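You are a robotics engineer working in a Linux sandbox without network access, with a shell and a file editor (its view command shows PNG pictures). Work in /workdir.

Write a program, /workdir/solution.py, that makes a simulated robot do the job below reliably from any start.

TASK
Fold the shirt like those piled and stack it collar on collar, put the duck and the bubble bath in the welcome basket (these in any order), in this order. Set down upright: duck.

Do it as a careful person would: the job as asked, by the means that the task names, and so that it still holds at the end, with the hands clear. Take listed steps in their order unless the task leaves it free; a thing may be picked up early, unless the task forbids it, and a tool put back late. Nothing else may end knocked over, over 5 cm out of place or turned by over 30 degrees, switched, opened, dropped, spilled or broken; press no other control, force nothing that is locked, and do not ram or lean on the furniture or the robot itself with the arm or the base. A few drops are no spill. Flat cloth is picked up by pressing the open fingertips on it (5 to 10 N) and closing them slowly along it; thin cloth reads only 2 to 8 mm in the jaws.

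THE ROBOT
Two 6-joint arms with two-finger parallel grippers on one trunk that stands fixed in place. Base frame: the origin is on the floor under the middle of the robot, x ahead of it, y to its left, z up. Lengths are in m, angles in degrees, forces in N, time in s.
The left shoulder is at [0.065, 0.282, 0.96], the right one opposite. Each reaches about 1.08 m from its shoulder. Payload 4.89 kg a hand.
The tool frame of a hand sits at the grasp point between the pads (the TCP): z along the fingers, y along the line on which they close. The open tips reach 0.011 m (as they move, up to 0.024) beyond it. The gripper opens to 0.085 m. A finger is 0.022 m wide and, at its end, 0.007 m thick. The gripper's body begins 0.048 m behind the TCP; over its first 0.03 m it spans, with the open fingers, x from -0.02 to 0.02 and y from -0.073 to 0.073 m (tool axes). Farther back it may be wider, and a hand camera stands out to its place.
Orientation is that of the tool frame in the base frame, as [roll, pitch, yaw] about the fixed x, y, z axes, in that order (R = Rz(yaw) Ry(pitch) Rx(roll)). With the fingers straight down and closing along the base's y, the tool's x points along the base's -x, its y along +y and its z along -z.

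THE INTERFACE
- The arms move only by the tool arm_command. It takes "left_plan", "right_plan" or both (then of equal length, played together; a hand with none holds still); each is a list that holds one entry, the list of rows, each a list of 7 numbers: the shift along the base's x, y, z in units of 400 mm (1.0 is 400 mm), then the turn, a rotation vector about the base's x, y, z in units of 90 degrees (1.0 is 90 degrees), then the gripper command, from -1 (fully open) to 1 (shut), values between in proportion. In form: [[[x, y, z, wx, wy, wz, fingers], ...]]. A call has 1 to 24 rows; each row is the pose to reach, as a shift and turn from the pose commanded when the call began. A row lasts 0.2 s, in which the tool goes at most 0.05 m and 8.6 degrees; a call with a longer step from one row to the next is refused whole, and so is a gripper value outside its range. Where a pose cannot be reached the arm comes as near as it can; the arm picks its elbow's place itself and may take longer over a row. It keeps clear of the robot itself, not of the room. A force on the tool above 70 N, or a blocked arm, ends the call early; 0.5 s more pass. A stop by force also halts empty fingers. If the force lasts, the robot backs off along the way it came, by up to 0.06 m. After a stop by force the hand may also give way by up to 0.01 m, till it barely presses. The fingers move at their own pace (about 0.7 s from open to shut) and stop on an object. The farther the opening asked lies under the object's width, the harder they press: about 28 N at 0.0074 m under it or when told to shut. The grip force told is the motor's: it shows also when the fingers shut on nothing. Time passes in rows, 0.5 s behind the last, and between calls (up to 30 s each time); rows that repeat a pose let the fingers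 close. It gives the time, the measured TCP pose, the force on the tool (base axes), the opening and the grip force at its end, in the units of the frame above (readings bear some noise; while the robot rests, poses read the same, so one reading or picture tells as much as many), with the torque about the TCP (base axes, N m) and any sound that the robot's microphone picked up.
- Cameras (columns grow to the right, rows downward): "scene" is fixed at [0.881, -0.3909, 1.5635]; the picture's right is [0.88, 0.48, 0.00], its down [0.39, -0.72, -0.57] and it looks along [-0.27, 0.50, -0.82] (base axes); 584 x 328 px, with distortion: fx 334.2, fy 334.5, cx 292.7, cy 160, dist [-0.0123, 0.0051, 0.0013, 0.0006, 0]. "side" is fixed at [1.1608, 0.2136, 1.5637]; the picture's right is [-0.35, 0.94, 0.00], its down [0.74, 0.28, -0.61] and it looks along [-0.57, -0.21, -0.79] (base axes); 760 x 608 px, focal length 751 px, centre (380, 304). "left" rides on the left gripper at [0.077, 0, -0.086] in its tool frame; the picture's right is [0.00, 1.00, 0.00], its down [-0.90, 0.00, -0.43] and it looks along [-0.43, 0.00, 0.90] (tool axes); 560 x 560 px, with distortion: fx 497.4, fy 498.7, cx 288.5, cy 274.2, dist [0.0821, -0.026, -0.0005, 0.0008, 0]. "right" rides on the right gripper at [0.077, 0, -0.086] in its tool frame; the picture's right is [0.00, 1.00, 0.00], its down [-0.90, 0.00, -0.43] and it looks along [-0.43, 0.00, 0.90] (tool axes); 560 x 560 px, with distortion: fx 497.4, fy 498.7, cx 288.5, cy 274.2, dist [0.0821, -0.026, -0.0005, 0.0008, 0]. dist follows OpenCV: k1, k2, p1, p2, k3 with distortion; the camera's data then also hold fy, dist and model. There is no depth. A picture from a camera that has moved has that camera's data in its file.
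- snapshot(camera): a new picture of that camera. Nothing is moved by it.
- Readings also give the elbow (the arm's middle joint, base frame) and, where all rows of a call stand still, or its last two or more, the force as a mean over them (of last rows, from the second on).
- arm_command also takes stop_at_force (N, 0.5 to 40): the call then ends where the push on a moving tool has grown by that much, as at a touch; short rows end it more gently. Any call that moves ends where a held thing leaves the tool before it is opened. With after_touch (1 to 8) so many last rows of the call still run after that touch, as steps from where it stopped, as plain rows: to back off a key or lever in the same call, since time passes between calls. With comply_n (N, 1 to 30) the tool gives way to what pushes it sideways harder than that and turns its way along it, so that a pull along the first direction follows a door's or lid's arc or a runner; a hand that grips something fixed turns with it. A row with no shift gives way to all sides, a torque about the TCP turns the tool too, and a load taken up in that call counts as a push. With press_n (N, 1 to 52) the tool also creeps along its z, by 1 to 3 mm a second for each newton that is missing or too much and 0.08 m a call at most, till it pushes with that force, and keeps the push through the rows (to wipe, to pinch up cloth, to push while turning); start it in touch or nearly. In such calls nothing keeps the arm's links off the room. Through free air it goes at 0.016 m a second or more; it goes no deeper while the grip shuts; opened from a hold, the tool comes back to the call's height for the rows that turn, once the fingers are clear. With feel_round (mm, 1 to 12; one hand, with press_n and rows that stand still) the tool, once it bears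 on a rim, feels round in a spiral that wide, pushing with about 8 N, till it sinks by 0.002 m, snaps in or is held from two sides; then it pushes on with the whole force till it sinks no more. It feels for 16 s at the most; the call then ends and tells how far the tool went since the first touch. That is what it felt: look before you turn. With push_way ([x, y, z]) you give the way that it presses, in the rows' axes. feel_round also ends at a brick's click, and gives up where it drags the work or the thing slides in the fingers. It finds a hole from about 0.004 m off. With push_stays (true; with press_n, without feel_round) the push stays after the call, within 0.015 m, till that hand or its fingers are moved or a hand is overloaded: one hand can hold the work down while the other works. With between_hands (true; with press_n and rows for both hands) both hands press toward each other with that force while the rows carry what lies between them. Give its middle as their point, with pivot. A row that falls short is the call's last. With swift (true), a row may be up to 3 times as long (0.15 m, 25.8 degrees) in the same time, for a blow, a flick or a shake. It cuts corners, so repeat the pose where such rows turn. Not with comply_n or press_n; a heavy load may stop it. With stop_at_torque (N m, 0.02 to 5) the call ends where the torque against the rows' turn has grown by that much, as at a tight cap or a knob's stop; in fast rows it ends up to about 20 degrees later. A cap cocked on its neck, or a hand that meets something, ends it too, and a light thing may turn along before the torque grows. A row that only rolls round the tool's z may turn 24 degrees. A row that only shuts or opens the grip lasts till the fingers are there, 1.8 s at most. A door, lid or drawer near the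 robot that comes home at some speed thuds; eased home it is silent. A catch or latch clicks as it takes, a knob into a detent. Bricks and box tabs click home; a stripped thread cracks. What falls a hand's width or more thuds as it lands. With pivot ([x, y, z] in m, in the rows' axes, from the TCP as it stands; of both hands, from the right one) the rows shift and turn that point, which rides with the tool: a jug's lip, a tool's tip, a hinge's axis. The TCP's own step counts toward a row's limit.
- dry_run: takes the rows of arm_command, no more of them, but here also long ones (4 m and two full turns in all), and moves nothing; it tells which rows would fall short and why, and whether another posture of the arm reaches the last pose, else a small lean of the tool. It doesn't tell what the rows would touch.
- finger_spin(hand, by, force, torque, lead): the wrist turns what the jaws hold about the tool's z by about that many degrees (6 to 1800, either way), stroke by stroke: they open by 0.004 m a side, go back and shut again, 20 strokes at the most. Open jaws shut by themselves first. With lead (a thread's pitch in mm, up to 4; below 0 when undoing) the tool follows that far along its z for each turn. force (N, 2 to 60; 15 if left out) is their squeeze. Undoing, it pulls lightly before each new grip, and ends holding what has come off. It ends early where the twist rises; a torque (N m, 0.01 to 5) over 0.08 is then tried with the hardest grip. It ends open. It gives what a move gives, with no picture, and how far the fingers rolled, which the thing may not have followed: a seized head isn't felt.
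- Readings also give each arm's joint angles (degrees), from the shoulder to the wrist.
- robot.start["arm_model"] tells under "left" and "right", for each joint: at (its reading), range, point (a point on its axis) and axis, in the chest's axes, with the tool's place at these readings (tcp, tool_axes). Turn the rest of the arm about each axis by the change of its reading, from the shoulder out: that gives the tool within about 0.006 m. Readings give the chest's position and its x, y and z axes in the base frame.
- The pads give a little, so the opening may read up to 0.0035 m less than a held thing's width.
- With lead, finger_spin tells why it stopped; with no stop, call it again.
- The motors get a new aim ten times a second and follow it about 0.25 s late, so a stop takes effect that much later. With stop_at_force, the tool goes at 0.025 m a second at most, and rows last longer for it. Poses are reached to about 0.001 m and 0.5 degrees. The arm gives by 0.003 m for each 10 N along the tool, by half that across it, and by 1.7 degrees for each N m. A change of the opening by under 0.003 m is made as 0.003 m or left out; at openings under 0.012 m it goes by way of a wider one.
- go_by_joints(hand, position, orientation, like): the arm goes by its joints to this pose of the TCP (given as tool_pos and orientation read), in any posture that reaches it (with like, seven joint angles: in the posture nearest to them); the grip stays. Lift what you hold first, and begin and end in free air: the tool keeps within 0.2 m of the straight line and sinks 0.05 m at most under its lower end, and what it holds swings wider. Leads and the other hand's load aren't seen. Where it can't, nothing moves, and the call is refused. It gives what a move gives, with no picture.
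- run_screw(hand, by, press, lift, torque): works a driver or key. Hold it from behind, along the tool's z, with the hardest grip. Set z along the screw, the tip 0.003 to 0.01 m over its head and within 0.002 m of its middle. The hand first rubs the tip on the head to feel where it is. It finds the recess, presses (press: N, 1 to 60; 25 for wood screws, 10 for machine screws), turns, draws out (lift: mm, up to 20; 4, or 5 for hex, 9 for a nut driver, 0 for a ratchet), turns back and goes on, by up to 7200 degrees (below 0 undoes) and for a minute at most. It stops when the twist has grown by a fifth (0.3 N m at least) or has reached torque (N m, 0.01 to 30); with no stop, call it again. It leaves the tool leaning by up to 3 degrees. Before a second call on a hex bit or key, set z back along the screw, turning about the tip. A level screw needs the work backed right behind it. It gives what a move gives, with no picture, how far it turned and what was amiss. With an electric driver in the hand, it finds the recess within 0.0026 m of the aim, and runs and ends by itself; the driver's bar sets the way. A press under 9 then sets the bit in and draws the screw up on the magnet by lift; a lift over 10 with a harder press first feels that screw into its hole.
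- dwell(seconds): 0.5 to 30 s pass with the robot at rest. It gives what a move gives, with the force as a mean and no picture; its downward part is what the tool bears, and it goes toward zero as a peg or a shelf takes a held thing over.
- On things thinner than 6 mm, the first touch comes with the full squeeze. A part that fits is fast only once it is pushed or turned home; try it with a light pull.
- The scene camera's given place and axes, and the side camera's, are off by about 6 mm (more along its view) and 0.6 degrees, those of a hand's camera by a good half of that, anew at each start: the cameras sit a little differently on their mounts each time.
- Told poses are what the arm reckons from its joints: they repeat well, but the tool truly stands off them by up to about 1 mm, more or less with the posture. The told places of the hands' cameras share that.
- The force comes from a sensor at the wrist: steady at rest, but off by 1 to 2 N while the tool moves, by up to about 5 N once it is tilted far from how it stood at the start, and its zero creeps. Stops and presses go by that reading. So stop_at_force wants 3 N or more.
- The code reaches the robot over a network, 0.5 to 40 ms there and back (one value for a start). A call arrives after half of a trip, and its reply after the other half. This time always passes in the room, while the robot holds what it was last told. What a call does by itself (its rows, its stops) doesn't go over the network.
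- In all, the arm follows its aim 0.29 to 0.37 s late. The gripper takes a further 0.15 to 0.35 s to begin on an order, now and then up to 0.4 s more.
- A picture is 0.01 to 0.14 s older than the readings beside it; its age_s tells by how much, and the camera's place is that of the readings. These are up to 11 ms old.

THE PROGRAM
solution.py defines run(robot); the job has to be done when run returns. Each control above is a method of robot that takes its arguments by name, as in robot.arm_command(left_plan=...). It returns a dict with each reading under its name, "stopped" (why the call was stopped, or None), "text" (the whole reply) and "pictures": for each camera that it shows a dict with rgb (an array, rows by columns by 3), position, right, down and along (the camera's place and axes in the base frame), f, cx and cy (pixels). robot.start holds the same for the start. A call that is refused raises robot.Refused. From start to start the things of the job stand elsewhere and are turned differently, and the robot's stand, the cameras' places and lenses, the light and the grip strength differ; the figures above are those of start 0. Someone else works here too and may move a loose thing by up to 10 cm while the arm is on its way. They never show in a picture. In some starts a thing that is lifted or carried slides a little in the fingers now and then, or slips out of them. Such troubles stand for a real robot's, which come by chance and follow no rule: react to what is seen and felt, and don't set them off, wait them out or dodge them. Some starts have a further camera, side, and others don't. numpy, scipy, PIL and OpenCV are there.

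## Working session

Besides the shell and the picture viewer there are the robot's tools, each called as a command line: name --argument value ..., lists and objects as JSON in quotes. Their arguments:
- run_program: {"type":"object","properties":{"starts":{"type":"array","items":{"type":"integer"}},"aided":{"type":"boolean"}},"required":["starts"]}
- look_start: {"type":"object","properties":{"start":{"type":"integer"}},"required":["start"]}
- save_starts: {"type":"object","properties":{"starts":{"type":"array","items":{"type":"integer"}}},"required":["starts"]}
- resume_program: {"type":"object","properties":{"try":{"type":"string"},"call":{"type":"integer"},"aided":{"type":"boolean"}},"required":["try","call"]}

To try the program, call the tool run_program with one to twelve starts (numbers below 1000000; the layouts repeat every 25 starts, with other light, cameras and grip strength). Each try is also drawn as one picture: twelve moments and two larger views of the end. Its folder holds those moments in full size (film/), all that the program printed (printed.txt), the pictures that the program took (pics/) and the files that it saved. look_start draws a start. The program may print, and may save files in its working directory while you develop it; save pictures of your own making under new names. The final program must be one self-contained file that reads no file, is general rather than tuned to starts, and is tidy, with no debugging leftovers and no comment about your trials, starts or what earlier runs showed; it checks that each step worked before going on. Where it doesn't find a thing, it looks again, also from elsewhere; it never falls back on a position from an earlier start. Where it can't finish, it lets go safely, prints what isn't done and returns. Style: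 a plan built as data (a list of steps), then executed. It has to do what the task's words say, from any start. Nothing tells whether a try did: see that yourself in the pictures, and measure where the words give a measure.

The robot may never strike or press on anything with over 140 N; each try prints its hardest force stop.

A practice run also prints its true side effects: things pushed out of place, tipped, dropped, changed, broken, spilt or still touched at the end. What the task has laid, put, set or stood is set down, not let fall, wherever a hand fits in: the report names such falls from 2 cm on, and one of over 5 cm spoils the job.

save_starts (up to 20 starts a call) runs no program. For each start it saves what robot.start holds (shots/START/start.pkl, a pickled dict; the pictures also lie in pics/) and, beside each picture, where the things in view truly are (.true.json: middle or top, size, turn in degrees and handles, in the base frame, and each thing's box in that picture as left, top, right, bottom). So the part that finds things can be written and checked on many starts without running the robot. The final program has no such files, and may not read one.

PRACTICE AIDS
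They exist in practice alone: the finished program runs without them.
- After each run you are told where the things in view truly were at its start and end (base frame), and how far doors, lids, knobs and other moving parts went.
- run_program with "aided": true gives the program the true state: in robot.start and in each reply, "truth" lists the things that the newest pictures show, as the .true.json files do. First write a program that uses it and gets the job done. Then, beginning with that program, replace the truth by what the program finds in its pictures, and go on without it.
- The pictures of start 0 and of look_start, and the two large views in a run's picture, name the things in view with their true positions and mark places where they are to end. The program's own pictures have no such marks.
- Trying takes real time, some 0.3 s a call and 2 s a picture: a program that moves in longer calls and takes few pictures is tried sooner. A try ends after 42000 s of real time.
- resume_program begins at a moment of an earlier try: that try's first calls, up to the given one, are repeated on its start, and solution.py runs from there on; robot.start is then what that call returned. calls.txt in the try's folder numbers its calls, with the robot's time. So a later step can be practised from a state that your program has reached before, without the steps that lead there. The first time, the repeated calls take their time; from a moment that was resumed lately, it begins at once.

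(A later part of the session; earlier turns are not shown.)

View /workdir/v/a.png

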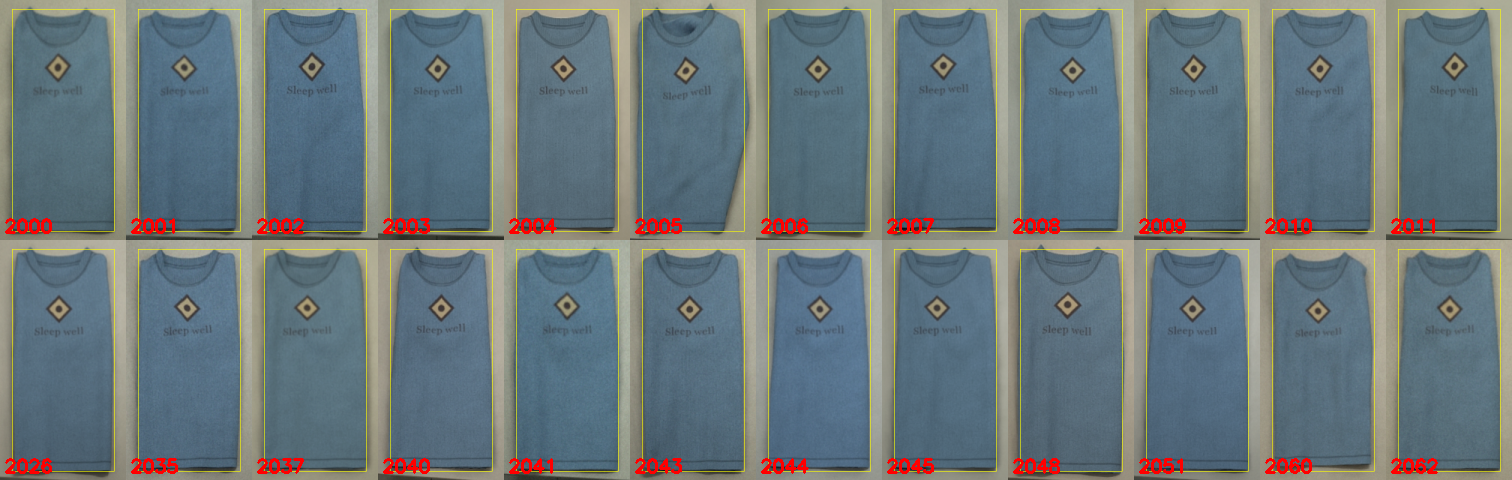

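```bash
cd /workdir && cat > tools/sets.py <<'E'
import sys,json,glob,numpy as np
for r in sorted(sum([glob.glob(f'runs/{a}*') for a in sys.argv[1:]],[])):
    C=[e for e in map(json.loads,open(r+'/log.jsonl')) if e['tag']=='c']; o=[]
    for i,e in enumerate(C):
        for h in 'lr':
            if h in e and 'stop_at_force' in e['o'] and 0.028<e[h][6]<0.062 and i>3 and all(h in c and abs(c[h][6]-e[h][6])<0.004 for c in C[i-3:i]) and C[i-2]['n']>3:
                g=[c for c in C[i-4:i] if c['n']==1 and h in c][-1:]
                if g: o.append('%s w%.0f>%.0f z%.0f>%.0f carry%.0f%s'%(h,1000*g[0][h][6],1000*e[h][6],1000*g[0][h][2]-740,1000*e[h][2]-740,1000*C[i-2][h][2]-740,'' if e['st'] else ' NOTOUCH'))
    print(r[5:],' | '.join(o))
E
python3 tools/sets.py 028
```

```text
028_start2000 l w44>44 z50>31 carry51
028_start2001 l w45>45 z28>35 carry112 | l w32>32 z60>72 carry145
028_start2002 l w32>32 z81>81 carry81 | l w31>31 z55>64 carry140 | l w45>45 z31>38 carry115 | l w56>56 z37>31 carry115 | l w45>45 z31>38 carry116
028_start2003 l w33>33 z80>60 carry80 | l w33>33 z55>62 carry140 | l w45>45 z31>38 carry116
028_start2004 l w33>33 z80>60 carry80 | l w32>32 z56>62 carry141 | l w45>45 z31>38 carry116
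028_start2005 l w45>45 z51>31 carry51 | l w45>45 z28>35 carry112 | l w32>32 z60>70 carry145
028_start2006 l w44>44 z51>32 carry51 | l w45>45 z26>33 carry111 | l w32>32 z60>67 carry145
028_start2007 l w45>45 z50>32 carry51 | l w45>45 z28>35 carry112 | l w33>33 z60>68 carry146
028_start2008 l w33>33 z80>60 carry80 | l w46>46 z28>35 carry112 | l w33>33 z60>67 carry145
028_start2009 r w33>33 z80>60 carry80 | l w45>45 z28>35 carry113 | l w33>33 z60>67 carry145
028_start2010 l w45>45 z26>34 carry111 | l w32>32 z60>67 carry145
028_start2011 l w45>45 z51>31 carry50
```

```bash
cd /workdir && ls && wc -l src/*.py && cat src/1_base.py
```

```text
__pycache__
exp
keyed.txt
pics
q
runs
shots
solution.py
src
start0
tools
v
  188 src/1_base.py
  204 src/2_see.py
  176 src/3_shirt.py
  240 src/4_things.py
   42 src/9_dev.py
  850 total
"""Fold the shirt onto its pile, then put the duck and the bubble bath in the basket.

Both hands lay the sides of the shirt under its body. The left arm does not reach the pile, so the
pile is slid to where both arms reach, the shirt is folded in half onto it, and the stack is slid
back to its place. Lengths are in m, angles in degrees; heights are counted from the table top.
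"""
from collections import namedtuple
from contextlib import contextmanager, suppress

import cv2
import numpy as np
from scipy.spatial.transform import Rotation

TABLE = 0.74
UP = np.array([0., 0., 1.])
HANDS = ('left', 'right')
OPEN = 0.085
CAMERA = np.array([0.077, 0., -0.086])  # in the tool frame

SHIRT_LENGTH = 0.39
PILE_HEIGHT, PILE_LENGTH, PILE_WIDTH = 0.04, 0.199, 0.18
BASKET_FLOOR, BASKET_RIM, BASKET_RADIUS = 0.007, 0.044, 0.105


class Failed(Exception):
    """A step did not work."""


# ---------------------------------------------------------------- geometry

Pose = namedtuple('Pose', 'position rotation opening', defaults=(None, None))  # None: as it is


def unit(heading):
    return np.array([np.cos(np.radians(heading)), np.sin(np.radians(heading)), 0.])


def heading_of(vector):
    return np.degrees(np.arctan2(vector[1], vector[0]))


def wrapped(angle):
    return (angle + 180) % 360 - 180


def fingers_down(yaw=0.):
    """The hand points down, its camera looks toward the heading yaw, and it closes across that."""
    return Rotation.from_euler('xyz', [180, 0, 180 + yaw], degrees=True)


def lean(angle, heading):
    """The turn that swings downward fingertips toward a heading."""
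    return Rotation.from_rotvec(np.radians(angle) * unit(heading - 90))


def camera_at(eye, rotation):
    return Pose(eye - rotation.apply(CAMERA), rotation, OPEN)


class Frame(namedtuple('Frame', 'x y yaw')):
    """A place and a heading on the table."""

    def point(self, along=0., left=0., up=0.):
        return np.array([self.x, self.y, TABLE + up]) + along * unit(self.yaw) + left * unit(self.yaw + 90)

    def local(self, points):
        return (points - self.point()) @ np.array([unit(self.yaw), unit(self.yaw + 90), UP]).T

    def moved(self, along=0., left=0., turn=0.):
        return Frame(*self.point(along, left)[:2], self.yaw + turn)

    def distance(self, other):
        return np.hypot(self.x - other.x, self.y - other.y)

    def heading_to(self, other):
        return heading_of([other.x - self.x, other.y - self.y])


ARM_BASES = {'left': Frame(0.06, 0.42, 0.), 'right': Frame(0.06, -0.42, 0.)}


# ---------------------------------------------------------------- moving

class Arms:
    """Turns paths of poses into the rows of arm_command."""

    def __init__(self, robot):
        self.robot, self.reading = robot, robot.start
        self.aim = {hand: self.measured(hand, OPEN) for hand in HANDS}

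    def measured(self, hand, opening):
        rotation = Rotation.from_euler('xyz', self.reading[hand + '_orientation'], degrees=True)
        return Pose(np.array(self.reading[hand + '_tool_pos']), rotation, opening)

    def width(self, hand):
        return self.reading[hand + '_width']

    def squeezes(self, hand):
        return self.reading[hand + '_gripper_force'] > 4

    def picture(self, hand):
        return self.robot.snapshot(camera=hand)['pictures'][hand]

    def move(self, *waypoints, stride=0.045, swing=8., slack=0.02, **options):
        """Pass through waypoints, each {hand: Pose}. Tells whether a touch that was asked for ended it."""
        rows = self.rows_through(waypoints, stride, swing)
        for first in range(0, len(rows), 24):
            if self.play(rows[first:first + 24], slack, options):
                return True
        return False

    def rows_through(self, waypoints, stride, swing):
        rows, here = [], self.aim
        for waypoint in waypoints:
            there = {hand: Pose(*(old if new is None else new for old, new in zip(here[hand], pose)))
                     for hand, pose in waypoint.items()}
            shift = {hand: there[hand].position - here[hand].position for hand in there}
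            turn = {hand: (there[hand].rotation * here[hand].rotation.inv()).as_rotvec() for hand in there}
            count = max(max(np.linalg.norm(shift[hand]) / stride, np.degrees(np.linalg.norm(turn[hand])) / swing)
                        for hand in there)
            for part in np.linspace(0, 1, int(count) + 2)[1:]:
                rows.append({hand: Pose(here[hand].position + part * shift[hand],
                                        Rotation.from_rotvec(part * turn[hand]) * here[hand].rotation,
                                        (1 - part) * here[hand].opening + part * there[hand].opening)
                             for hand in there})
            here = there
        return rows

    def play(self, rows, slack, options):
        plans = {hand + '_plan': [[self.encode(hand, row[hand]) for row in rows]] for hand in rows[0]}
        empty = not any(self.squeezes(hand) for hand in rows[0])
        self.reading = self.robot.arm_command(**plans, **options)
        stopped, worst = self.reading['stopped'], 0.
        for hand, pose in rows[-1].items():
            actual = self.measured(hand, pose.opening)
            miss = np.linalg.norm(actual.position - pose.position)
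            self.aim[hand] = actual if stopped or 'press_n' in options or miss > 0.006 else pose
            worst = max(worst, miss)
        if stopped and 'left the tool' in stopped and empty:  # open fingers came off what they pressed on
            return self.move(rows[-1], slack=slack, **options)
        if stopped and 'as was asked' not in stopped:
            raise Failed(stopped)
        if not stopped and worst > slack:
            raise Failed(f'a hand fell {worst:.3f} m short of its goal')
        return bool(stopped)

    def encode(self, hand, pose):
        shift = (pose.position - self.aim[hand].position) / 0.4
        turn = (pose.rotation * self.aim[hand].rotation.inv()).as_rotvec() / (np.pi / 2)
        return [*map(float, shift), *map(float, turn), float(np.clip(1 - 2 * pose.opening / OPEN, -1, 1))]

    def grip(self, opening, *hands):
        self.move({hand: Pose(None, None, opening) for hand in hands})

    def rise(self, height, *hands):
        self.move({hand: Pose(self.aim[hand].position + height * UP) for hand in hands})

    def touch(self, hand, lowest, force=4):
        """Go gently toward a point; tells whether something was felt on the way."""
        return self.move({hand: Pose(lowest)}, stride=0.005, stop_at_force=force)

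    def pinch(self, spots, span):
        """Gather cloth between the fingers at spots, {hand: Pose on the cloth}."""
        for _ in range(3):
            self.move({hand: Pose(spot.position + 0.04 * UP, spot.rotation, span) for hand, spot in spots.items()})
            for hand, spot in spots.items():
                self.touch(hand, spot.position)
            self.move(*({hand: Pose(None, None, opening) for hand in spots} for opening in (span, span, span / 2, 0.)),
                      press_n=7, push_way=[0, 0, -1])
            if all(self.width(hand) > P['thin'] for hand in spots):
                return
            self.grip(span, *spots)
        raise Failed('the fingers did not catch the cloth')

    @contextmanager
    def holding_cloth(self, spots, span):
        """Pinch the cloth; if it is lost on the way, what is still held is laid back where it was taken."""
        self.pinch(spots, span)
        taken = self.aim.copy()
        try:
            yield
        except Failed:
            self.move(*({hand: pose._replace(position=pose.position + up * UP) for hand, pose in taken.items()}
                        for up in (0.03, 0.008)), stride=0.02, slack=0.05)
            self.grip(span + 0.02, *HANDS)
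            self.rise(0.15, *HANDS)
            raise
```

```bash
cd /workdir && cat src/2_see.py
```

```text
# ---------------------------------------------------------------- seeing

def project(picture, points):
    """The pixels at which points of the base frame show."""
    local = (points - picture['position']) @ np.array([picture['right'], picture['down'], picture['along']]).T
    x, y = (local[..., axis] / np.maximum(local[..., 2], 1e-3) for axis in (0, 1))
    k1, k2, p1, p2 = picture.get('dist', [0] * 5)[:4]
    r2 = np.minimum(x * x + y * y, 1.5)
    radial = 1 + k1 * r2 + k2 * r2 * r2
    u = x * radial + 2 * p2 * x * x + 2 * p1 * x * y + p2 * r2
    v = y * radial + 2 * p1 * y * y + 2 * p2 * x * y + p1 * r2
    return np.dstack([picture['f'] * u + picture['cx'], picture.get('fy', picture['f']) * v + picture['cy']])


def log_colours(picture):
    """Log red/green, log blue/green and log green of each pixel, relative to the bright table top."""
    logs = np.log(cv2.GaussianBlur(np.asarray(picture['rgb'], np.float32), (0, 0), 0.8) + 4)
    colours = np.dstack([logs[..., 0] - logs[..., 1], logs[..., 2] - logs[..., 1], logs[..., 1]])
    brightness = logs.sum(-1)
    return colours - np.median(colours[brightness >= np.percentile(brightness, 80)], axis=0)


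class TopView:
    """A picture redrawn as a map of a level plane: rows run along a frame, columns to its left."""

    def __init__(self, picture, frame, reach, height, cell=0.001):
        self.frame, self.cell = frame, cell
        self.steps = cell * np.arange(-round(reach / cell), round(reach / cell) + 1)
        self.points = frame.point(self.steps[:, None, None], self.steps[None, :, None], height)
        pixels = project(picture, self.points).astype(np.float32)
        self.seen = ((pixels > 1) & (pixels < np.array(np.shape(picture['rgb'])[1::-1]) - 2)).all(-1)
        colours = cv2.remap(log_colours(picture), pixels, None, cv2.INTER_LINEAR)
        self.red, self.blue, self.light = np.moveaxis(colours, -1, 0)

    def disc(self, diameter):
        return cv2.getStructuringElement(cv2.MORPH_ELLIPSE, (int(diameter / self.cell) | 1,) * 2)

    def cleaned(self, mask, gap, speck):
        """The mask with gaps closed and specks removed, each up to that size."""
        mask = cv2.morphologyEx((mask & self.seen & (self.light > -2.2)).astype(np.uint8),
                                cv2.MORPH_CLOSE, self.disc(gap))
        return cv2.morphologyEx(mask, cv2.MORPH_OPEN, self.disc(speck))

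    def cloth(self):
        return self.cleaned((self.blue - self.red > 0.27) & (self.red < -0.05), 0.003, 0.005)

    def purple(self):
        return self.cleaned((self.red > 0.08) & (self.blue > 0.28), 0.005, 0.005)

    def yellow(self):
        return self.cleaned((self.blue + 2 * self.red < -0.7) & (self.red < 0.33) & (self.red > 0), 0.007, 0.009)

    def orange(self):
        return self.cleaned((self.red > 0.6) & (self.blue < 0), 0.001, 0.003)

    def wicker(self):
        return self.cleaned((self.red - self.blue > 0.45) & (self.red > 0.1), 0.009, 0.005)

    def outline(self, mask, least_area):
        """The rim of the largest patch as (along, left) points; None if that is too small or cut off."""
        rims = cv2.findContours(mask, cv2.RETR_EXTERNAL, cv2.CHAIN_APPROX_NONE)[0]
        rim = max(rims, key=cv2.contourArea, default=None)
        if rim is None or cv2.contourArea(rim) * self.cell ** 2 < least_area:
            return None
        return self.steps[rim[:, 0, ::-1]]

    def shows_all(self, outline):
        cells = np.round((outline - self.steps[0]) / self.cell).astype(int)
        inner = cv2.erode(self.seen.astype(np.uint8), np.ones((5, 5)), borderValue=0)
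        return inner[cells[:, 0], cells[:, 1]].mean() > 0.98


Rectangle = namedtuple('Rectangle', 'centre length width')
Shirt = namedtuple('Shirt', 'hem length width')  # hem: at its middle, heading for the collar


def fit_rectangle(frame, outline):
    """The box round an outline whose sides follow it most closely."""
    def box(turn):
        turned = outline @ np.array([unit(turn)[:2], unit(turn + 90)[:2]]).T
        low, high = turned.min(0), turned.max(0)
        misfit = np.minimum(np.minimum(turned - low, high - turned).min(1), 0.02).mean()
        return misfit, Rectangle(frame.moved(turn=turn).moved(*(low + high) / 2), *(high - low))
    return min(map(box, np.arange(-44, 45, 0.5)))[1]


def see_shirt(picture, near, pile):
    """The shirt, whether open or with its sides folded. A pile that may lie against it is left out."""
    view = TopView(picture, near, 0.5, 0.002, cell=0.002)
    cloth = view.cloth()
    if pile:
        along, left, _ = pile.local(view.points).T
        cloth[(np.abs(along) < PILE_LENGTH / 2 + 0.004).T & (np.abs(left) < PILE_WIDTH / 2 + 0.004).T] = 0
    outline = view.outline(cv2.morphologyEx(cloth, cv2.MORPH_OPEN, np.ones((9, 9))), 0.035)
    if outline is None:
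        return None
    body = fit_rectangle(near, outline[outline[:, 0] < outline[:, 0].min() + 0.15])
    hem = body.centre.moved(-body.length / 2)
    along, left, _ = hem.local(near.point(outline[:, :1], outline[:, 1:])).T
    return Shirt(hem, along[left > 0].max(), body.width) if 0.14 < body.width < 0.36 else None


def see_table_edge(picture, hem):
    """The x of the table's front edge: where the floor gives way to the bright top."""
    view = TopView(picture, Frame(hem.x, hem.y, 0.), 0.15, 0., cell=0.002)
    rows = view.seen[:, 25:-25].all(1) & (view.steps < -0.012)
    if rows.sum() < 10:
        return None
    profile = np.median(view.light[rows, 25:-25], axis=1)
    rise = profile[4:] - profile[:-4]
    return hem.x + view.steps[rows][2 + rise.argmax()] if rise.max() > 0.15 else None


def see_folded(picture, near, reach, height):
    """The rectangle of folded cloth that lies wholly in view."""
    view = TopView(picture, near, reach, height)
    patches = cv2.connectedComponents(view.cleaned(view.cloth() > 0, 0.001, 0.015))[1]
    middle = patches[np.ix_(*[np.abs(view.steps) < 0.06] * 2)]
    if not middle.any():
        return None
    outline = view.outline((patches == np.bincount(middle[middle > 0]).argmax()).astype(np.uint8), 0.02)
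    return fit_rectangle(near, outline) if outline is not None and view.shows_all(outline) else None


def see_basket(picture, near):
    """The middle of the basket: wicker lies just inside its rim and none just outside."""
    view = TopView(picture, near, 0.36, BASKET_RIM, cell=0.002)
    offsets = view.steps[np.abs(view.steps) < BASKET_RADIUS + 0.02]
    beyond = np.hypot(*np.meshgrid(offsets, offsets)) - BASKET_RADIUS
    ring = (-np.sign(beyond) * (np.abs(beyond) < 0.016)).astype(np.float32)
    score = cv2.filter2D(view.wicker().astype(np.float32), -1, ring / (ring > 0).sum())
    if score.max() < 0.5:
        return None
    return near.moved(*view.steps[list(np.unravel_index(score.argmax(), score.shape))])


def ellipsoid(centre, radii):
    latitudes = np.radians(np.arange(-90, 91, 22.5))
    return np.array([np.cos(a) * unit(b) + np.sin(a) * UP for a in latitudes for b in range(0, 360, 20)]) * radii + centre


def drum(radius, low, high):
    return np.array([radius * unit(angle) + z * UP for z in (low, high) for angle in range(0, 360, 20)])


# A way in which a thing can rest: its roll about its own x, the height of its origin, the height
# at which it is gripped, and the yaws of the hand from its own that suit, the best first.
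Rest = namedtuple('Rest', 'roll height grip_height grip_turns')
# parts: convex point sets, each with the index of its colour (None: not looked for).
Thing = namedtuple('Thing', 'name colours parts rests length width height')
Sighting = namedtuple('Sighting', 'frame rest floor')

DUCK = Thing(
    'duck', (TopView.yellow, TopView.orange),
    [(0, ellipsoid([0, 0, 0], [0.027, 0.022, 0.016])), (0, ellipsoid([0.011, 0, 0.024], [0.0135] * 3)),
     (0, ellipsoid([-0.025, 0, 0.009], [0.006] * 3)), (1, ellipsoid([0.026, 0, 0.022], [0.006, 0.006, 0.004]))],
    [Rest(0, 0.016, 0.031, (0, 180, 15, -165, -15, 165, 90, -90)),
     Rest(110, 0.021, 0.03, (90, -90)), Rest(-110, 0.021, 0.03, (90, -90))],
    length=0.06, width=0.045, height=0.054)
BOTTLE = Thing(
    'bubble bath', (TopView.purple,),
    [(0, drum(0.0165, -0.046, -0.034)), (None, drum(0.0168, -0.034, 0.003)), (0, drum(0.0165, 0.003, 0.021)),
     (0, drum(0.0105, 0.021, 0.046))],
    [Rest(0, 0.046, 0.06, sorted(range(-120, 121, 15), key=abs)), Rest(90, 0.017, 0.028, (90, -90))],
    length=0.034, width=0.034, height=0.092)
TOILETRIES = (DUCK, BOTTLE)


def drawing(thing, rotation, origin, eye, cell):
    """How a thing shows in a top view through its origin: a mask for each of its colours."""
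    half = round(0.07 / cell)
    canvas = np.full((2 * half + 1,) * 2, 255, np.uint8)
    parts = [(colour, origin + rotation.apply(points)) for colour, points in thing.parts]
    for colour, points in sorted(parts, key=lambda part: -np.linalg.norm(part[1].mean(0) - eye)):
        flat = eye + (points - eye) * (origin[2] - eye[2]) / (points[:, 2:] - eye[2]) - origin
        hull = cv2.convexHull(np.int32(16 * (flat[:, 1::-1] / cell + half)))
        cv2.fillConvexPoly(canvas, hull, 255 if colour is None else colour, shift=4)
    return [np.float32(canvas == colour) for colour in range(len(thing.colours))]


def see_thing(picture, thing, near, reach, basket):
    """Where and how a thing rests: the pose whose drawing best matches the colours seen."""
    view = TopView(picture, Frame(near.x, near.y, 0.), reach, 0.6 * thing.height, cell=0.002)
    outline = view.outline(thing.colours[0](view), 0.0005)
    if outline is None:
        return None
    patch = view.frame.moved(*outline.mean(0))
    floor = BASKET_FLOOR if patch.distance(basket) < BASKET_RADIUS else 0.
    best_score, best = 0.45, None
    for rest in thing.rests:
        view = TopView(picture, patch, 0.115, floor + rest.height)
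        origin = patch.point(up=floor + rest.height)
        seen = [np.float32(colour(view)) for colour in thing.colours]
        for yaw in [0] if thing.length == thing.width and not rest.roll else range(0, 360, 10):
            rotation = Rotation.from_euler('xz', [rest.roll, yaw], degrees=True)
            drawn = drawing(thing, rotation, origin, np.array(picture['position']), view.cell)
            shared = sum(weight * cv2.matchTemplate(a, b, cv2.TM_CCORR) for weight, a, b in zip((1, 2), seen, drawn))
            areas = sum(weight * (a.sum() + b.sum()) for weight, a, b in zip((1, 2), seen, drawn))
            score = 2 * shared.max() / areas
            if score > best_score:
                cells = np.array(np.unravel_index(shared.argmax(), shared.shape)) - len(shared) // 2
                best_score, best = score, Sighting(patch.moved(*cells * view.cell, turn=yaw), rest, floor)
    return best
```

```bash
cd /workdir && cat src/3_shirt.py
```

```text
# ---------------------------------------------------------------- the job

class Job:
    """What all steps share: the arms, and what has been seen so far."""

    def __init__(self, robot):
        self.arms = Arms(robot)
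        self.hem = self.edge = self.lane = self.station = self.pile = self.home = self.basket = None
        self.sightings = {}

    def look(self, hand, pose, see, what):
        """What see finds in a picture from that pose, or else from places round it."""
        for offset in ([0, 0, 0], [-0.03, 0.03, 0.04], [-0.06, 0.14, 0.06], [-0.06, -0.04, 0.06], [0.04, 0.05, 0.02]):
            self.arms.move({hand: pose._replace(position=pose.position + offset)}, slack=0.1)
            found = see(self.arms.picture(hand))
            if found is not None:
                return found
        raise Failed(f'{what} is nowhere to be seen')

    def withdraw(self, *hands):
        self.arms.move({hand: RESTING[hand] for hand in hands})

    def let_go(self):
        """Lower what is held till it rests, open the fingers and take the hands away."""
        arms = self.arms
        holding = [hand for hand in HANDS if arms.squeezes(hand)]
        if holding:
            drop = min(arms.aim[hand].position[2] for hand in holding) - TABLE - 0.02
            arms.move({hand: Pose(arms.aim[hand].position - drop * UP) for hand in holding},
                      stride=0.01, slack=1., stop_at_force=4)
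            arms.grip(0.07, *holding)
        low = [hand for hand in HANDS if arms.aim[hand].position[2] < TABLE + 0.2]
        if low:
            arms.move({hand: Pose(np.append(arms.aim[hand].position[:2], TABLE + 0.2)) for hand in low}, slack=1.)


RESTING = {'left': Pose(np.array([0.5, 0.3, 1.08]), fingers_down(), OPEN),
           'right': Pose(np.array([0.5, -0.25, 1.08]), fingers_down(), OPEN)}


# ---------------------------------------------------------------- the shirt

def look_at_shirt(job, hem):
    job.withdraw('left')
    for _ in range(2):
        pose = Pose(np.array([0.6, hem.y, TABLE + 0.46]), lean(5, 0) * fingers_down(), OPEN)
        shirt = job.look('right', pose, lambda picture: see_shirt(picture, hem.moved(0.2), job.pile), 'the shirt')
        hem = shirt.hem
    LOG('shirt', shirt=shirt)
    return shirt


def find_shirt(job):
    """Also settles where the shirt, folded to a strip, and the pile will lie side by side in reach of both arms."""
    hem = job.hem = look_at_shirt(job, Frame(0.65, -0.235, 0.)).hem
    job.edge = job.look('right', job.arms.aim['right'], lambda picture: see_table_edge(picture, hem), "the table's edge")
    farther = job.edge - 0.6
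    job.lane = Frame(hem.x - 0.01 - 0.5 * max(farther, 0), max(hem.y + 0.045, -0.228 + 0.4 * (hem.y + 0.34)), 0.)
    yaw = np.interp(job.lane.y - farther, [-0.275, -0.13], [33, 10])
    half_across = (PILE_LENGTH * unit(yaw)[1] + PILE_WIDTH * unit(yaw)[0]) / 2
    job.station = Frame(job.edge + 0.067, job.lane.y - PILE_WIDTH / 2 - 0.007 - half_across, yaw)


def fold_sides(job):
    """Lift the shirt by its left fold line and lay it down to and fro, so that both sides end under it."""
    arms, lane = job.arms, job.lane
    shirt = look_at_shirt(job, job.hem)
    hem, fold_line = shirt.hem, min(P['offL'], shirt.width / 2 - 0.01)
    shoulder = P['along'] - max(ARM_BASES['right'].distance(hem.moved(P['along'], 0.09)) - 1.036, 0)
    pleats = max(SHIRT_LENGTH - 0.01 - shirt.length, 0)

    def hands(frame, left, up, roll=0., back=0., short=0., raised=0.):
        turned = fingers_down(frame.yaw)
        return {'left': Pose(frame.point(0.025 - back, left, up), lean(roll, frame.yaw - 90) * lean(20, frame.yaw) * turned),
                'right': Pose(frame.point(shoulder - short - back, left, up + raised), lean(P['pitch'], frame.yaw) * turned)}

    spots = hands(hem, fold_line, 0.005)
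    spots['right'] = hands(hem, fold_line - P['dR'], 0.005, short=pleats)['right']
    for hand in ('right', 'left'):
        arms.move({hand: Pose(spots[hand].position + [-0.01, 0, 0.17], spots[hand].rotation, 0.025)})
    with arms.holding_cloth(spots, P['span']):
        between = Frame(lane.x, (hem.y + lane.y) / 2, lane.yaw)
        shoulder += P['ten']
        arms.move(hands(between, 0.08, 0.18, 10), hands(lane, 0.05, 0.335, 20, back=0.03), stride=0.03)
        arms.move(hands(lane, -0.12, P['hT'], 20, raised=P['raised']), hands(lane, -0.02, 0.125, 20),
                  hands(lane, P['land'], 0.033, 20), stride=0.025)
    arms.grip(0.03, *HANDS)
    arms.move(hands(lane, P['land'] + 0.025, 0.08, 20, back=0.01), stride=0.02)
    arms.move(hands(lane, 0.11, 0.2, 20, back=0.05))
    job.withdraw('left')
    strip = job.look('right', Pose(lane.point(0.04, 0., 0.41), fingers_down(), OPEN),
                     lambda picture: see_folded(picture, lane.moved(0.2), 0.27, 0.008), 'the half-folded shirt')
    TRUTH(job, 'strip', strip)
    job.hem = strip.centre.moved(-strip.length / 2)
    if abs(strip.width - PILE_WIDTH) > 0.025 or strip.length < SHIRT_LENGTH - 0.03:
        raise Failed('the sides did not fold under')


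def look_at_pile(job, near, height):
    """The outline of the pile, seen by a hand that leans so that its arm keeps off the wall beyond."""
    for _ in range(3):
        pose = camera_at(Frame(near.x - 0.08, near.y + 0.08, 0.).point(up=0.4),
                         lean(15, -90) * lean(-8, 0) * fingers_down())
        pile = job.look('right', pose, lambda picture: see_folded(picture, near, 0.24, height), 'the pile')
        if pile.centre.distance(near) < 0.04:
            break
        near = pile.centre
    TRUTH(job, 'pile' if height < 0.045 else 'stack', pile)
    return pile


def slide_pile(job, goal, height, distance, angle):
    """Press the open fingertips on the pile and slide it till it is within a distance and an angle of its goal."""
    arms = job.arms
    press = dict(press_n=P['press'], push_way=[0, 0, -1])

    def hand(frame, up):
        return {'right': Pose(frame.point(up=up), lean(25, frame.yaw - 90) * fingers_down(frame.yaw + 90), OPEN)}

    def arrived():
        return job.pile.distance(goal) < distance and abs(job.pile.yaw - goal.yaw) < angle

    for _ in range(3):
        if arrived():
            return
        arms.move(hand(job.pile, height + 0.1), hand(job.pile, height + 0.035))
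        if not arms.touch('right', job.pile.point(up=height - 0.025), force=3):
            raise Failed('the pile was not felt')
        arms.move(*[{'right': Pose(None)}] * 8, **press)
        arms.move(hand(goal, arms.aim['right'].position[2] - TABLE), stride=P['ss'], swing=200 * P['ss'], slack=0.04, **press)
        job.pile = goal
        arms.rise(0.08, 'right')
        job.pile = look_at_pile(job, goal, height - 0.01).centre
    if not arrived():
        raise Failed('the pile does not slide into place')


def fetch_pile(job):
    job.pile = look_at_pile(job, job.pile or Frame(job.edge + 0.19, job.lane.y - 0.38, 0.), PILE_HEIGHT - 0.01).centre
    job.home = job.home or job.pile
    slide_pile(job, job.station, PILE_HEIGHT, distance=0.009, angle=3.1)


def fold_onto_pile(job):
    """Lift the strip by its middle, so that it hangs folded, and lay it on the pile, collar end first."""
    arms, pile = job.arms, job.pile.moved(0., P['dl'])
    middle = job.hem.moved(P['m'])

    def hands(frame, along, up, pitch=0., part=1., spread=P['spread']):
        sides, rolls = {'left': P['gL'] + spread, 'right': -P['gR'] - spread}, {'left': P['roll'] + part * (P['roll2'] - P['roll']), 'right': P['r0'] + (P['rr'] - P['r0']) * part}
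        yaws = {'left': 90, 'right': P['cam']}
        return {hand: Pose(frame.point(along, sides[hand], up),
                           lean(pitch, frame.yaw) * lean(rolls[hand], frame.yaw - 90) * fingers_down(frame.yaw + yaws[hand]))
                for hand in HANDS}

    low = PILE_HEIGHT + P['eh']
    arc = [hands(pile, 0.095 - (0.095 - P['end']) * np.sin(angle), low + (0.21 - low) * np.cos(angle), P['ep'] * angle / (np.pi / 2))
           for angle in np.linspace(0, np.pi / 2, 5)]
    arms.move(hands(middle, -0.06, 0.2, part=0, spread=0.04), hands(middle, -0.01, 0.12, part=0))
    with arms.holding_cloth(hands(middle, 0., 0.01, part=0, spread=0.), P['w']):
        LOG('w', w=[arms.width(hand) for hand in HANDS])
        arms.move(hands(middle, 0., 0.12, part=0.5), hands(middle, -0.02, 0.26), hands(pile, 0.105, 0.26), *arc)
    LOG('f', f=[arms.reading[hand + '_ft_force'] for hand in HANDS])
    arms.grip(0.035, *HANDS)
    arms.move(hands(pile, P['end'] - 0.027, low + 0.04, 30, spread=0.01), hands(pile, -0.11, 0.22, 25, spread=0.01), stride=0.03)
    job.withdraw('left')
    stack = look_at_pile(job, pile, PILE_HEIGHT + 0.015)
    if stack.length > PILE_LENGTH + 0.04 or stack.width > PILE_WIDTH + 0.04:
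        raise Failed('the shirt does not lie square on the pile')


def return_pile(job):
    slide_pile(job, job.home, PILE_HEIGHT + 0.02, distance=0.025, angle=15)
    job.withdraw('right')
```

```bash
cd /workdir && cat src/4_things.py src/9_dev.py; cat keyed.txt
```

```text
# ---------------------------------------------------------------- the duck and the bubble bath

LOW = 0.02  # how far over the table things are carried


def survey(job):
    """Find the basket, the duck and the bubble bath, which are to the left of the shirt, and see each from near by."""
    near = Frame(job.edge + 0.2, job.basket.y - 0.04 if job.basket else job.hem.y + 0.36, 0.)
    overview = Pose(near.point(-0.145, 0., 0.41), fingers_down(), OPEN)
    job.basket = job.look('left', overview, lambda picture: see_basket(picture, near), 'the basket')

    def find(thing, pose, place, reach):
        return job.look('left', pose, lambda picture: see_thing(picture, thing, place, reach, job.basket), 'the ' + thing.name)

    places = [find(thing, overview, near, 0.4).frame for thing in TOILETRIES]
    for thing, place in zip(TOILETRIES, places):
        job.sightings[thing.name] = find(thing, holding(facing(place, 'left', [0])[0], 0.2), place, 0.15)
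    LOG('survey', s=[(np.round(s.frame, 3).tolist(), s.rest.roll, s.floor) for s in job.sightings.values()])


def hand_for(place):
    left, right = (ARM_BASES[hand].distance(place) for hand in HANDS)
    return 'right' if left > max(right, 0.87) else 'left'


def holding(place, up, pitch=15.):
    return Pose(place.point(up=up), lean(pitch, place.yaw) * fingers_down(place.yaw))


def width_in_jaws(thing, turn):
    return np.hypot(*unit(turn)[:2] * [thing.width, thing.length])


def hand_outline(opening):
    """Points round the fingers, the body and the camera, in the tool frame."""
    fingers = [[x, side * (opening / 2 + out), z] for x in (-0.013, 0.013) for side in (-1, 1)
               for out, z in ((0.007, 0.02), (0.015, -0.015), (0.024, -0.03), (0.03, -0.05))]
    return np.array([*fingers, *drum(0.0375, -0.078, -0.1), [0.066, 0, -0.1], [0.1, 0, -0.1]])


def clearance(job, thing, points):
    """How far points stay from the basket's wall and from the other thing."""
    rings = [(job.basket, BASKET_RADIUS - 0.02, BASKET_RADIUS, BASKET_RIM + 0.01)]
    for other in TOILETRIES:
        if other is not thing and other.name in job.sightings:
            frame, rest, floor = job.sightings[other.name]
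            radius, height = (other.height / 2, other.width) if rest.roll else (other.length / 2, other.height)
            rings.append((frame, -1., radius, floor + height))
    gaps = []
    for centre, inner, outer, top in rings:
        local = centre.local(points)
        distance = np.hypot(local[:, 0], local[:, 1])
        gaps.append(np.max([distance - outer, inner - distance, local[:, 2] - top], axis=0).min())
    return min(gaps)


def room(job, thing, place, turn, lift=0.):
    """The clearance of a thing that is held at a place, and of the hand round it; more than 0.02 gains nothing."""
    rest = job.sightings[thing.name].rest
    pose = holding(place, rest.grip_height + lift)
    hand = pose.position + pose.rotation.apply(hand_outline(width_in_jaws(thing, turn) + 0.02))
    body = place.point(up=lift) + drum((thing.height if rest.roll else thing.length) / 2 - 0.005, 0., thing.width)
    return min(0.02, clearance(job, thing, np.vstack([hand, body])))


def best_place(hand, places, rooms):
    """Of places with a yaw for the hand, the one with the most room that suits the arm, and that room."""
    askew = np.abs([wrapped(place.yaw - ARM_BASES[hand].heading_to(place)) for place in places])
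    best = np.argmax(rooms - np.linspace(0, 0.004, len(places)) - 0.00002 * askew - (askew > 105))
    return places[best], rooms[best]


def best_grip(job, thing):
    """A thing is gripped by its ends only where there is no room beside it."""
    frame, rest, _ = job.sightings[thing.name]
    rooms = [room(job, thing, frame.moved(turn=turn), turn) - 1.2 * (width_in_jaws(thing, turn) - thing.width)
             for turn in rest.grip_turns]
    return best_place(hand_for(frame), [frame.moved(turn=turn) for turn in rest.grip_turns], rooms)


def look_closely(job, hand, thing, grip):
    """Hover over a thing and see it anew. The grip is shifted to suit, unless the thing has been moved."""
    before = job.sightings[thing.name].frame
    job.arms.move({hand: holding(grip, 0.19)._replace(opening=0.07)}, slack=0.06)
    seen = see_thing(job.arms.picture(hand), thing, before, 0.1, job.basket)
    if seen is None or seen.frame.distance(before) > 0.02:
        raise Failed(f'the {thing.name} is no longer there')
    return Frame(seen.frame.x, seen.frame.y, grip.yaw)


def grasp(job, hand, pose, width):
    arms = job.arms
    arms.move({hand: Pose(pose.position + 0.06 * UP, pose.rotation, width + 0.022)})
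    if arms.touch(hand, pose.position) and arms.aim[hand].position[2] > pose.position[2] + 0.008:
        raise Failed('something is under the fingers')
    arms.grip(width - 0.007, hand)
    if not arms.squeezes(hand) or arms.width(hand) > width + 0.008:
        raise Failed('the grasp missed')


def set_down(job, hand, pose):
    arms = job.arms
    arms.move({hand: pose._replace(position=pose.position + LOW * UP)})
    if not arms.squeezes(hand):
        raise Failed('it slipped out of the fingers')
    arms.touch(hand, pose.position - 0.008 * UP, force=3)
    arms.grip(min(arms.width(hand) + 0.018, OPEN), hand)
    arms.rise(0.12, hand)


def low_way(job, thing, hand, grip, place, turn):
    """Poses that keep a thing just over the table, and lift it no sooner and no higher than it takes."""
    outward = ARM_BASES[hand].heading_to(place)
    ends = [(end.x, end.y, outward + wrapped(end.yaw - outward)) for end in (grip, place)]
    stops = [Frame(*stop) for stop in np.linspace(*ends, 21)]
    lifts = [next((lift for lift in (LOW, 0.085) if room(job, thing, stop, turn, lift) > 0.015), 0.12) for stop in stops]
    rise = max(next((index for index, lift in enumerate(lifts) if lift > LOW), 0) - 1, 0)
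    course = [(0, LOW), (rise // 2, LOW), (rise, LOW), (rise, max(lifts)), (10 + rise // 2, max(lifts)), (20, max(lifts))]
    height = job.sightings[thing.name].rest.grip_height
    return [holding(stops[index], height + lift) for index, lift in dict.fromkeys(course)]


def carry(job, thing, places, floor=0.):
    """Take a thing as it rests to the best of some places."""
    seen = job.sightings[thing.name]
    hand, height = hand_for(seen.frame), seen.rest.grip_height
    if hand == 'right':
        job.withdraw('left')
    grip = look_closely(job, hand, thing, best_grip(job, thing)[0])
    turn = grip.yaw - seen.frame.yaw
    place = best_place(hand, places, [room(job, thing, place, turn) for place in places])[0]
    way = low_way(job, thing, hand, grip, place, turn)
    grasp(job, hand, holding(grip, seen.floor + height), width_in_jaws(thing, turn))
    job.arms.move(*({hand: pose} for pose in way), stride=0.035, slack=0.06)
    set_down(job, hand, holding(place, floor + height))


def stand_up(job, thing):
    """Take a lying thing with the hand leaning over its head, and swing the hand through a right angle."""
    arms, seen = job.arms, job.sightings[thing.name]
    turn = 90 if abs(wrapped(seen.frame.yaw - ARM_BASES['left'].heading_to(seen.frame))) < 90 else -90
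    grip = look_closely(job, 'left', thing, seen.frame.moved(turn=turn))
    head = -np.sign(seen.rest.roll * turn)
    offset = seen.rest.grip_height - seen.rest.height
    grip = grip.moved(head * offset)
    grasp(job, 'left', holding(grip, seen.rest.grip_height, -45 * head), thing.length)
    arms.move({'left': holding(grip, 0.09, -45 * head)}, {'left': holding(grip, 0.09, 45 * head)})
    set_down(job, 'left', holding(grip, thing.rests[0].height + offset, 45 * head))


def facing(place, hand, turns):
    return [Frame(place.x, place.y, ARM_BASES[hand].heading_to(place) + turn) for turn in turns]


def keep_at(job, pending, handle):
    """Look, handle one of the things that are pending, and look again, till none is left."""
    for _ in range(12):
        survey(job)
        things = [thing for thing in TOILETRIES if pending(thing, job.sightings[thing.name])]
        if not things:
            return
        thing = max(things, key=lambda each: min(best_grip(job, each)[1], 0.012) - bool(job.sightings[each.name].rest.roll))
        try:
            handle(thing, job.sightings[thing.name])
        except Failed as trouble:
            print(f'Another go at the {thing.name}: {trouble}.')
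            job.let_go()
        job.withdraw('right')
    raise Failed(f'the {thing.name} is not in its place')


def make_room(job):
    """Set what stands where the shirt and the hands will pass aside, in front of the basket."""
    clear = job.lane.y + 0.215

    def set_aside(thing, seen):
        spots = [Frame(job.edge + inward, y, 0.)
                 for y in np.linspace(clear + 0.045, job.basket.y + 0.09, 7) for inward in (0.07, 0.05, 0.09)]
        hand = hand_for(seen.frame)
        carry(job, thing, [place for spot in spots if ARM_BASES[hand].distance(spot) < 0.9
                           for place in facing(spot, hand, range(-90, 91, 30))])

    keep_at(job, lambda thing, seen: seen.frame.y - thing.length / 2 < clear, set_aside)


def fill_basket(job):
    """The low duck goes to the near side, the tall bottle beyond it; what lies on its side is stood up first."""
    def put_in(thing, seen):
        free = Frame(job.edge + 0.08, job.basket.y - 0.16, 0.)
        hand, outward = hand_for(seen.frame), ARM_BASES['left'].heading_to(job.basket)
        if hand == 'left' and not seen.rest.roll:
            bearings = outward + np.array([0, 30, -30, 60, -60, 90, -90, 120, -120, 180]) + (210 if thing is DUCK else 50)
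            spots = [Frame(job.basket.x, job.basket.y, bearing).moved(0.03 if thing is DUCK else 0.044)
                     for bearing in bearings]
            carry(job, thing, [place for spot in spots for place in facing(spot, hand, range(-60, 61, 15))], BASKET_FLOOR)
        elif seen.frame.distance(free) > 0.03:
            carry(job, thing, facing(free, 'left', (90, -90)))
        else:
            stand_up(job, thing)

    keep_at(job, lambda thing, seen: not seen.floor or seen.rest.roll, put_in)
    job.withdraw(*HANDS)


# ---------------------------------------------------------------- the plan

# again_from: the action at which the work is taken up again if the step fails.
Step = namedtuple('Step', 'name action again_from')
PLAN = [
    Step('find the shirt', find_shirt, find_shirt),
    Step('make room beside the shirt', make_room, make_room),
    Step('fold the sides of the shirt under', fold_sides, fold_sides),
    Step('slide the pile within reach of both hands', fetch_pile, fetch_pile),
    Step('fold the shirt onto the pile, collar on collar', fold_onto_pile, fold_sides),
    Step('slide the stack back to its place', return_pile, return_pile),
    Step('stand the duck and the bubble bath in the basket', fill_basket, fill_basket),
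]
RETRIES = 4


def run(robot):
    job, number, setbacks = Job(robot), 0, 0
    while number < len(PLAN):
        step = PLAN[number]
        try:
            step.action(job)
            number += 1
        except (Failed, robot.Refused) as trouble:
            print(f'Could not {step.name}: {trouble}.')
            with suppress(Failed, robot.Refused):
                job.let_go()
                job.withdraw(*HANDS)
            setbacks += 1
            if setbacks > RETRIES:
                print('Not done: ' + '; '.join(step.name for step in PLAN[number:]) + '.')
                return
            number = [each.action for each in PLAN].index(step.again_from)
    print('The shirt is on its pile; the duck and the bubble bath stand in the basket.')

import json, os, glob
P = dict(along=0.355, pitch=38, offL=0.086, land=0.08, hT=0.2, span=0.03, thin=0.0015, ten=0.004, m=0.192, gL=0.074, gR=0.074, r0=0, cam=90, dR=0.003, raised=0.008, roll=30, roll2=46, rr=5, w=0.05, spread=0.,
         end=-0.087, eh=0.035, dl=0.002, ep=35, ss=0.02, press=8, steps=5, drop=None)
def LOG(tag, **k):
    if DEV: open('log.jsonl', 'a').write(json.dumps(dict(tag=tag, **k), default=lambda v: np.asarray(v).tolist()) + '\n')
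DEV = False
def TRUTH(job, tag, R):
    if not DEV: return
    r = job.arms.robot.snapshot(camera='right'); T = r.get('truth', []); p = r['pictures']['right']
    slabs = sorted([t for t in T if t['name'].startswith('folded')], key=lambda t: -t['centre'][2])
    LOG(tag, seen=[*R.centre, R.length, R.width], slabs=[[*t['centre'][:2], t['yaw'] + 90] for t in slabs], shirt=[t for t in T if t['name'] == 'blue sleep shirt'])
    if tag == 'pile': return
    F, reach, h, box = (R.centre, 0.21, 0.01, (0.195, 0.09)) if tag == 'strip' else (getattr(job, 'F', R.centre), 0.14, 0.055, (0.0995, 0.09))
    if tag == 'stack' and slabs: F = Frame(*slabs[0]['centre'][:2], slabs[0]['yaw'] + 90)
    st = np.linspace(reach, -reach, 400); im = cv2.remap(np.asarray(p['rgb']), project(p, F.point(st[:, None, None], st[None, :, None], h)).astype(np.float32), None, 1)
    im = np.clip(im * (170 / np.percentile(im, 90)), 0, 255).astype(np.uint8)[:, :, ::-1].copy(); a, l = (int(200 * b / reach) for b in box)
    cv2.rectangle(im, (200 - l, 200 - a), (200 + l, 200 + a), (0, 255, 255), 1); cv2.imwrite(f'dev_{tag}{len(glob.glob(f"dev_{tag}*"))}.png', im)
_play, _pinch = Arms.play, Arms.pinch
ST = dict(pinches=0, rows=0)
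def pinch(self, spots, span):
    _pinch(self, spots, span); ST['pinches'] += 1; ST['rows'] = 0
def play(self, rows, slack, options):
    try:
        d = P['drop']
        if d and ST['pinches'] == d[0] and ST['rows'] + len(rows) >= d[2]:
            P['drop'] = None; k = d[2] - ST['rows']; rows = [dict(r) for r in rows[:k]]
            for r in rows[-2:]: r[d[1]] = r[d[1]]._replace(opening=0.03)
            _play(self, rows, slack, options); self.grip(0., d[1]); raise Failed('test drop')
        ST['rows'] += len(rows)
        return _play(self, rows, slack, options)
    finally:
        R = self.reading
        LOG('c', t=R.get('time_s'), n=len(rows), o=list(options), st=R.get('stopped'), **{h[0]: [*R[h + '_tool_pos'], *R[h + '_ft_force'], R[h + '_width']] for h in rows[0]})
Arms.play, Arms.pinch = play, pinch
_run = run
def run(robot):
    global DEV
    DEV = True
    v = eval(open('/workdir/keyed.txt').read()).get(int(os.getcwd().split('start')[-1]), {})
    P.update(v); LOG('P', v=v); del PLAN[P['steps']:]
    _run(robot)
{2026: {'gL': 0.054, 'gR': 0.046, 'rr': 0, 'roll': 36, 'roll2': 50}, 2035: {'gR': 0.05, 'rr': 0}, 2037: {'gL': 0.054, 'gR': 0.046, 'rr': 0, 'roll': 36, 'roll2': 50}, 2040: {'dR': 0.013, 'raised': -0.008}, 2041: {'gL': 0.054, 'gR': 0.046, 'rr': 0, 'roll': 36, 'roll2': 50}, 2043: {'gR': 0.05, 'rr': 0}, 2044: {'dR': 0.013, 'raised': -0.008}, 2045: {'gL': 0.054, 'gR': 0.046, 'rr': 0, 'roll': 36, 'roll2': 50, 'dR': 0.013, 'raised': -0.008}, 2048: {'gR': 0.05, 'rr': 0}, 2051: {'dR': 0.013, 'raised': -0.008}, 2060: {'gL': 0.054, 'gR': 0.046, 'rr': 0, 'roll': 36, 'roll2': 50}, 2062: {'gL': 0.054, 'gR': 0.046, 'rr': 0, 'roll': 36, 'roll2': 50, 'dR': 0.013, 'raised': -0.008}}
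```

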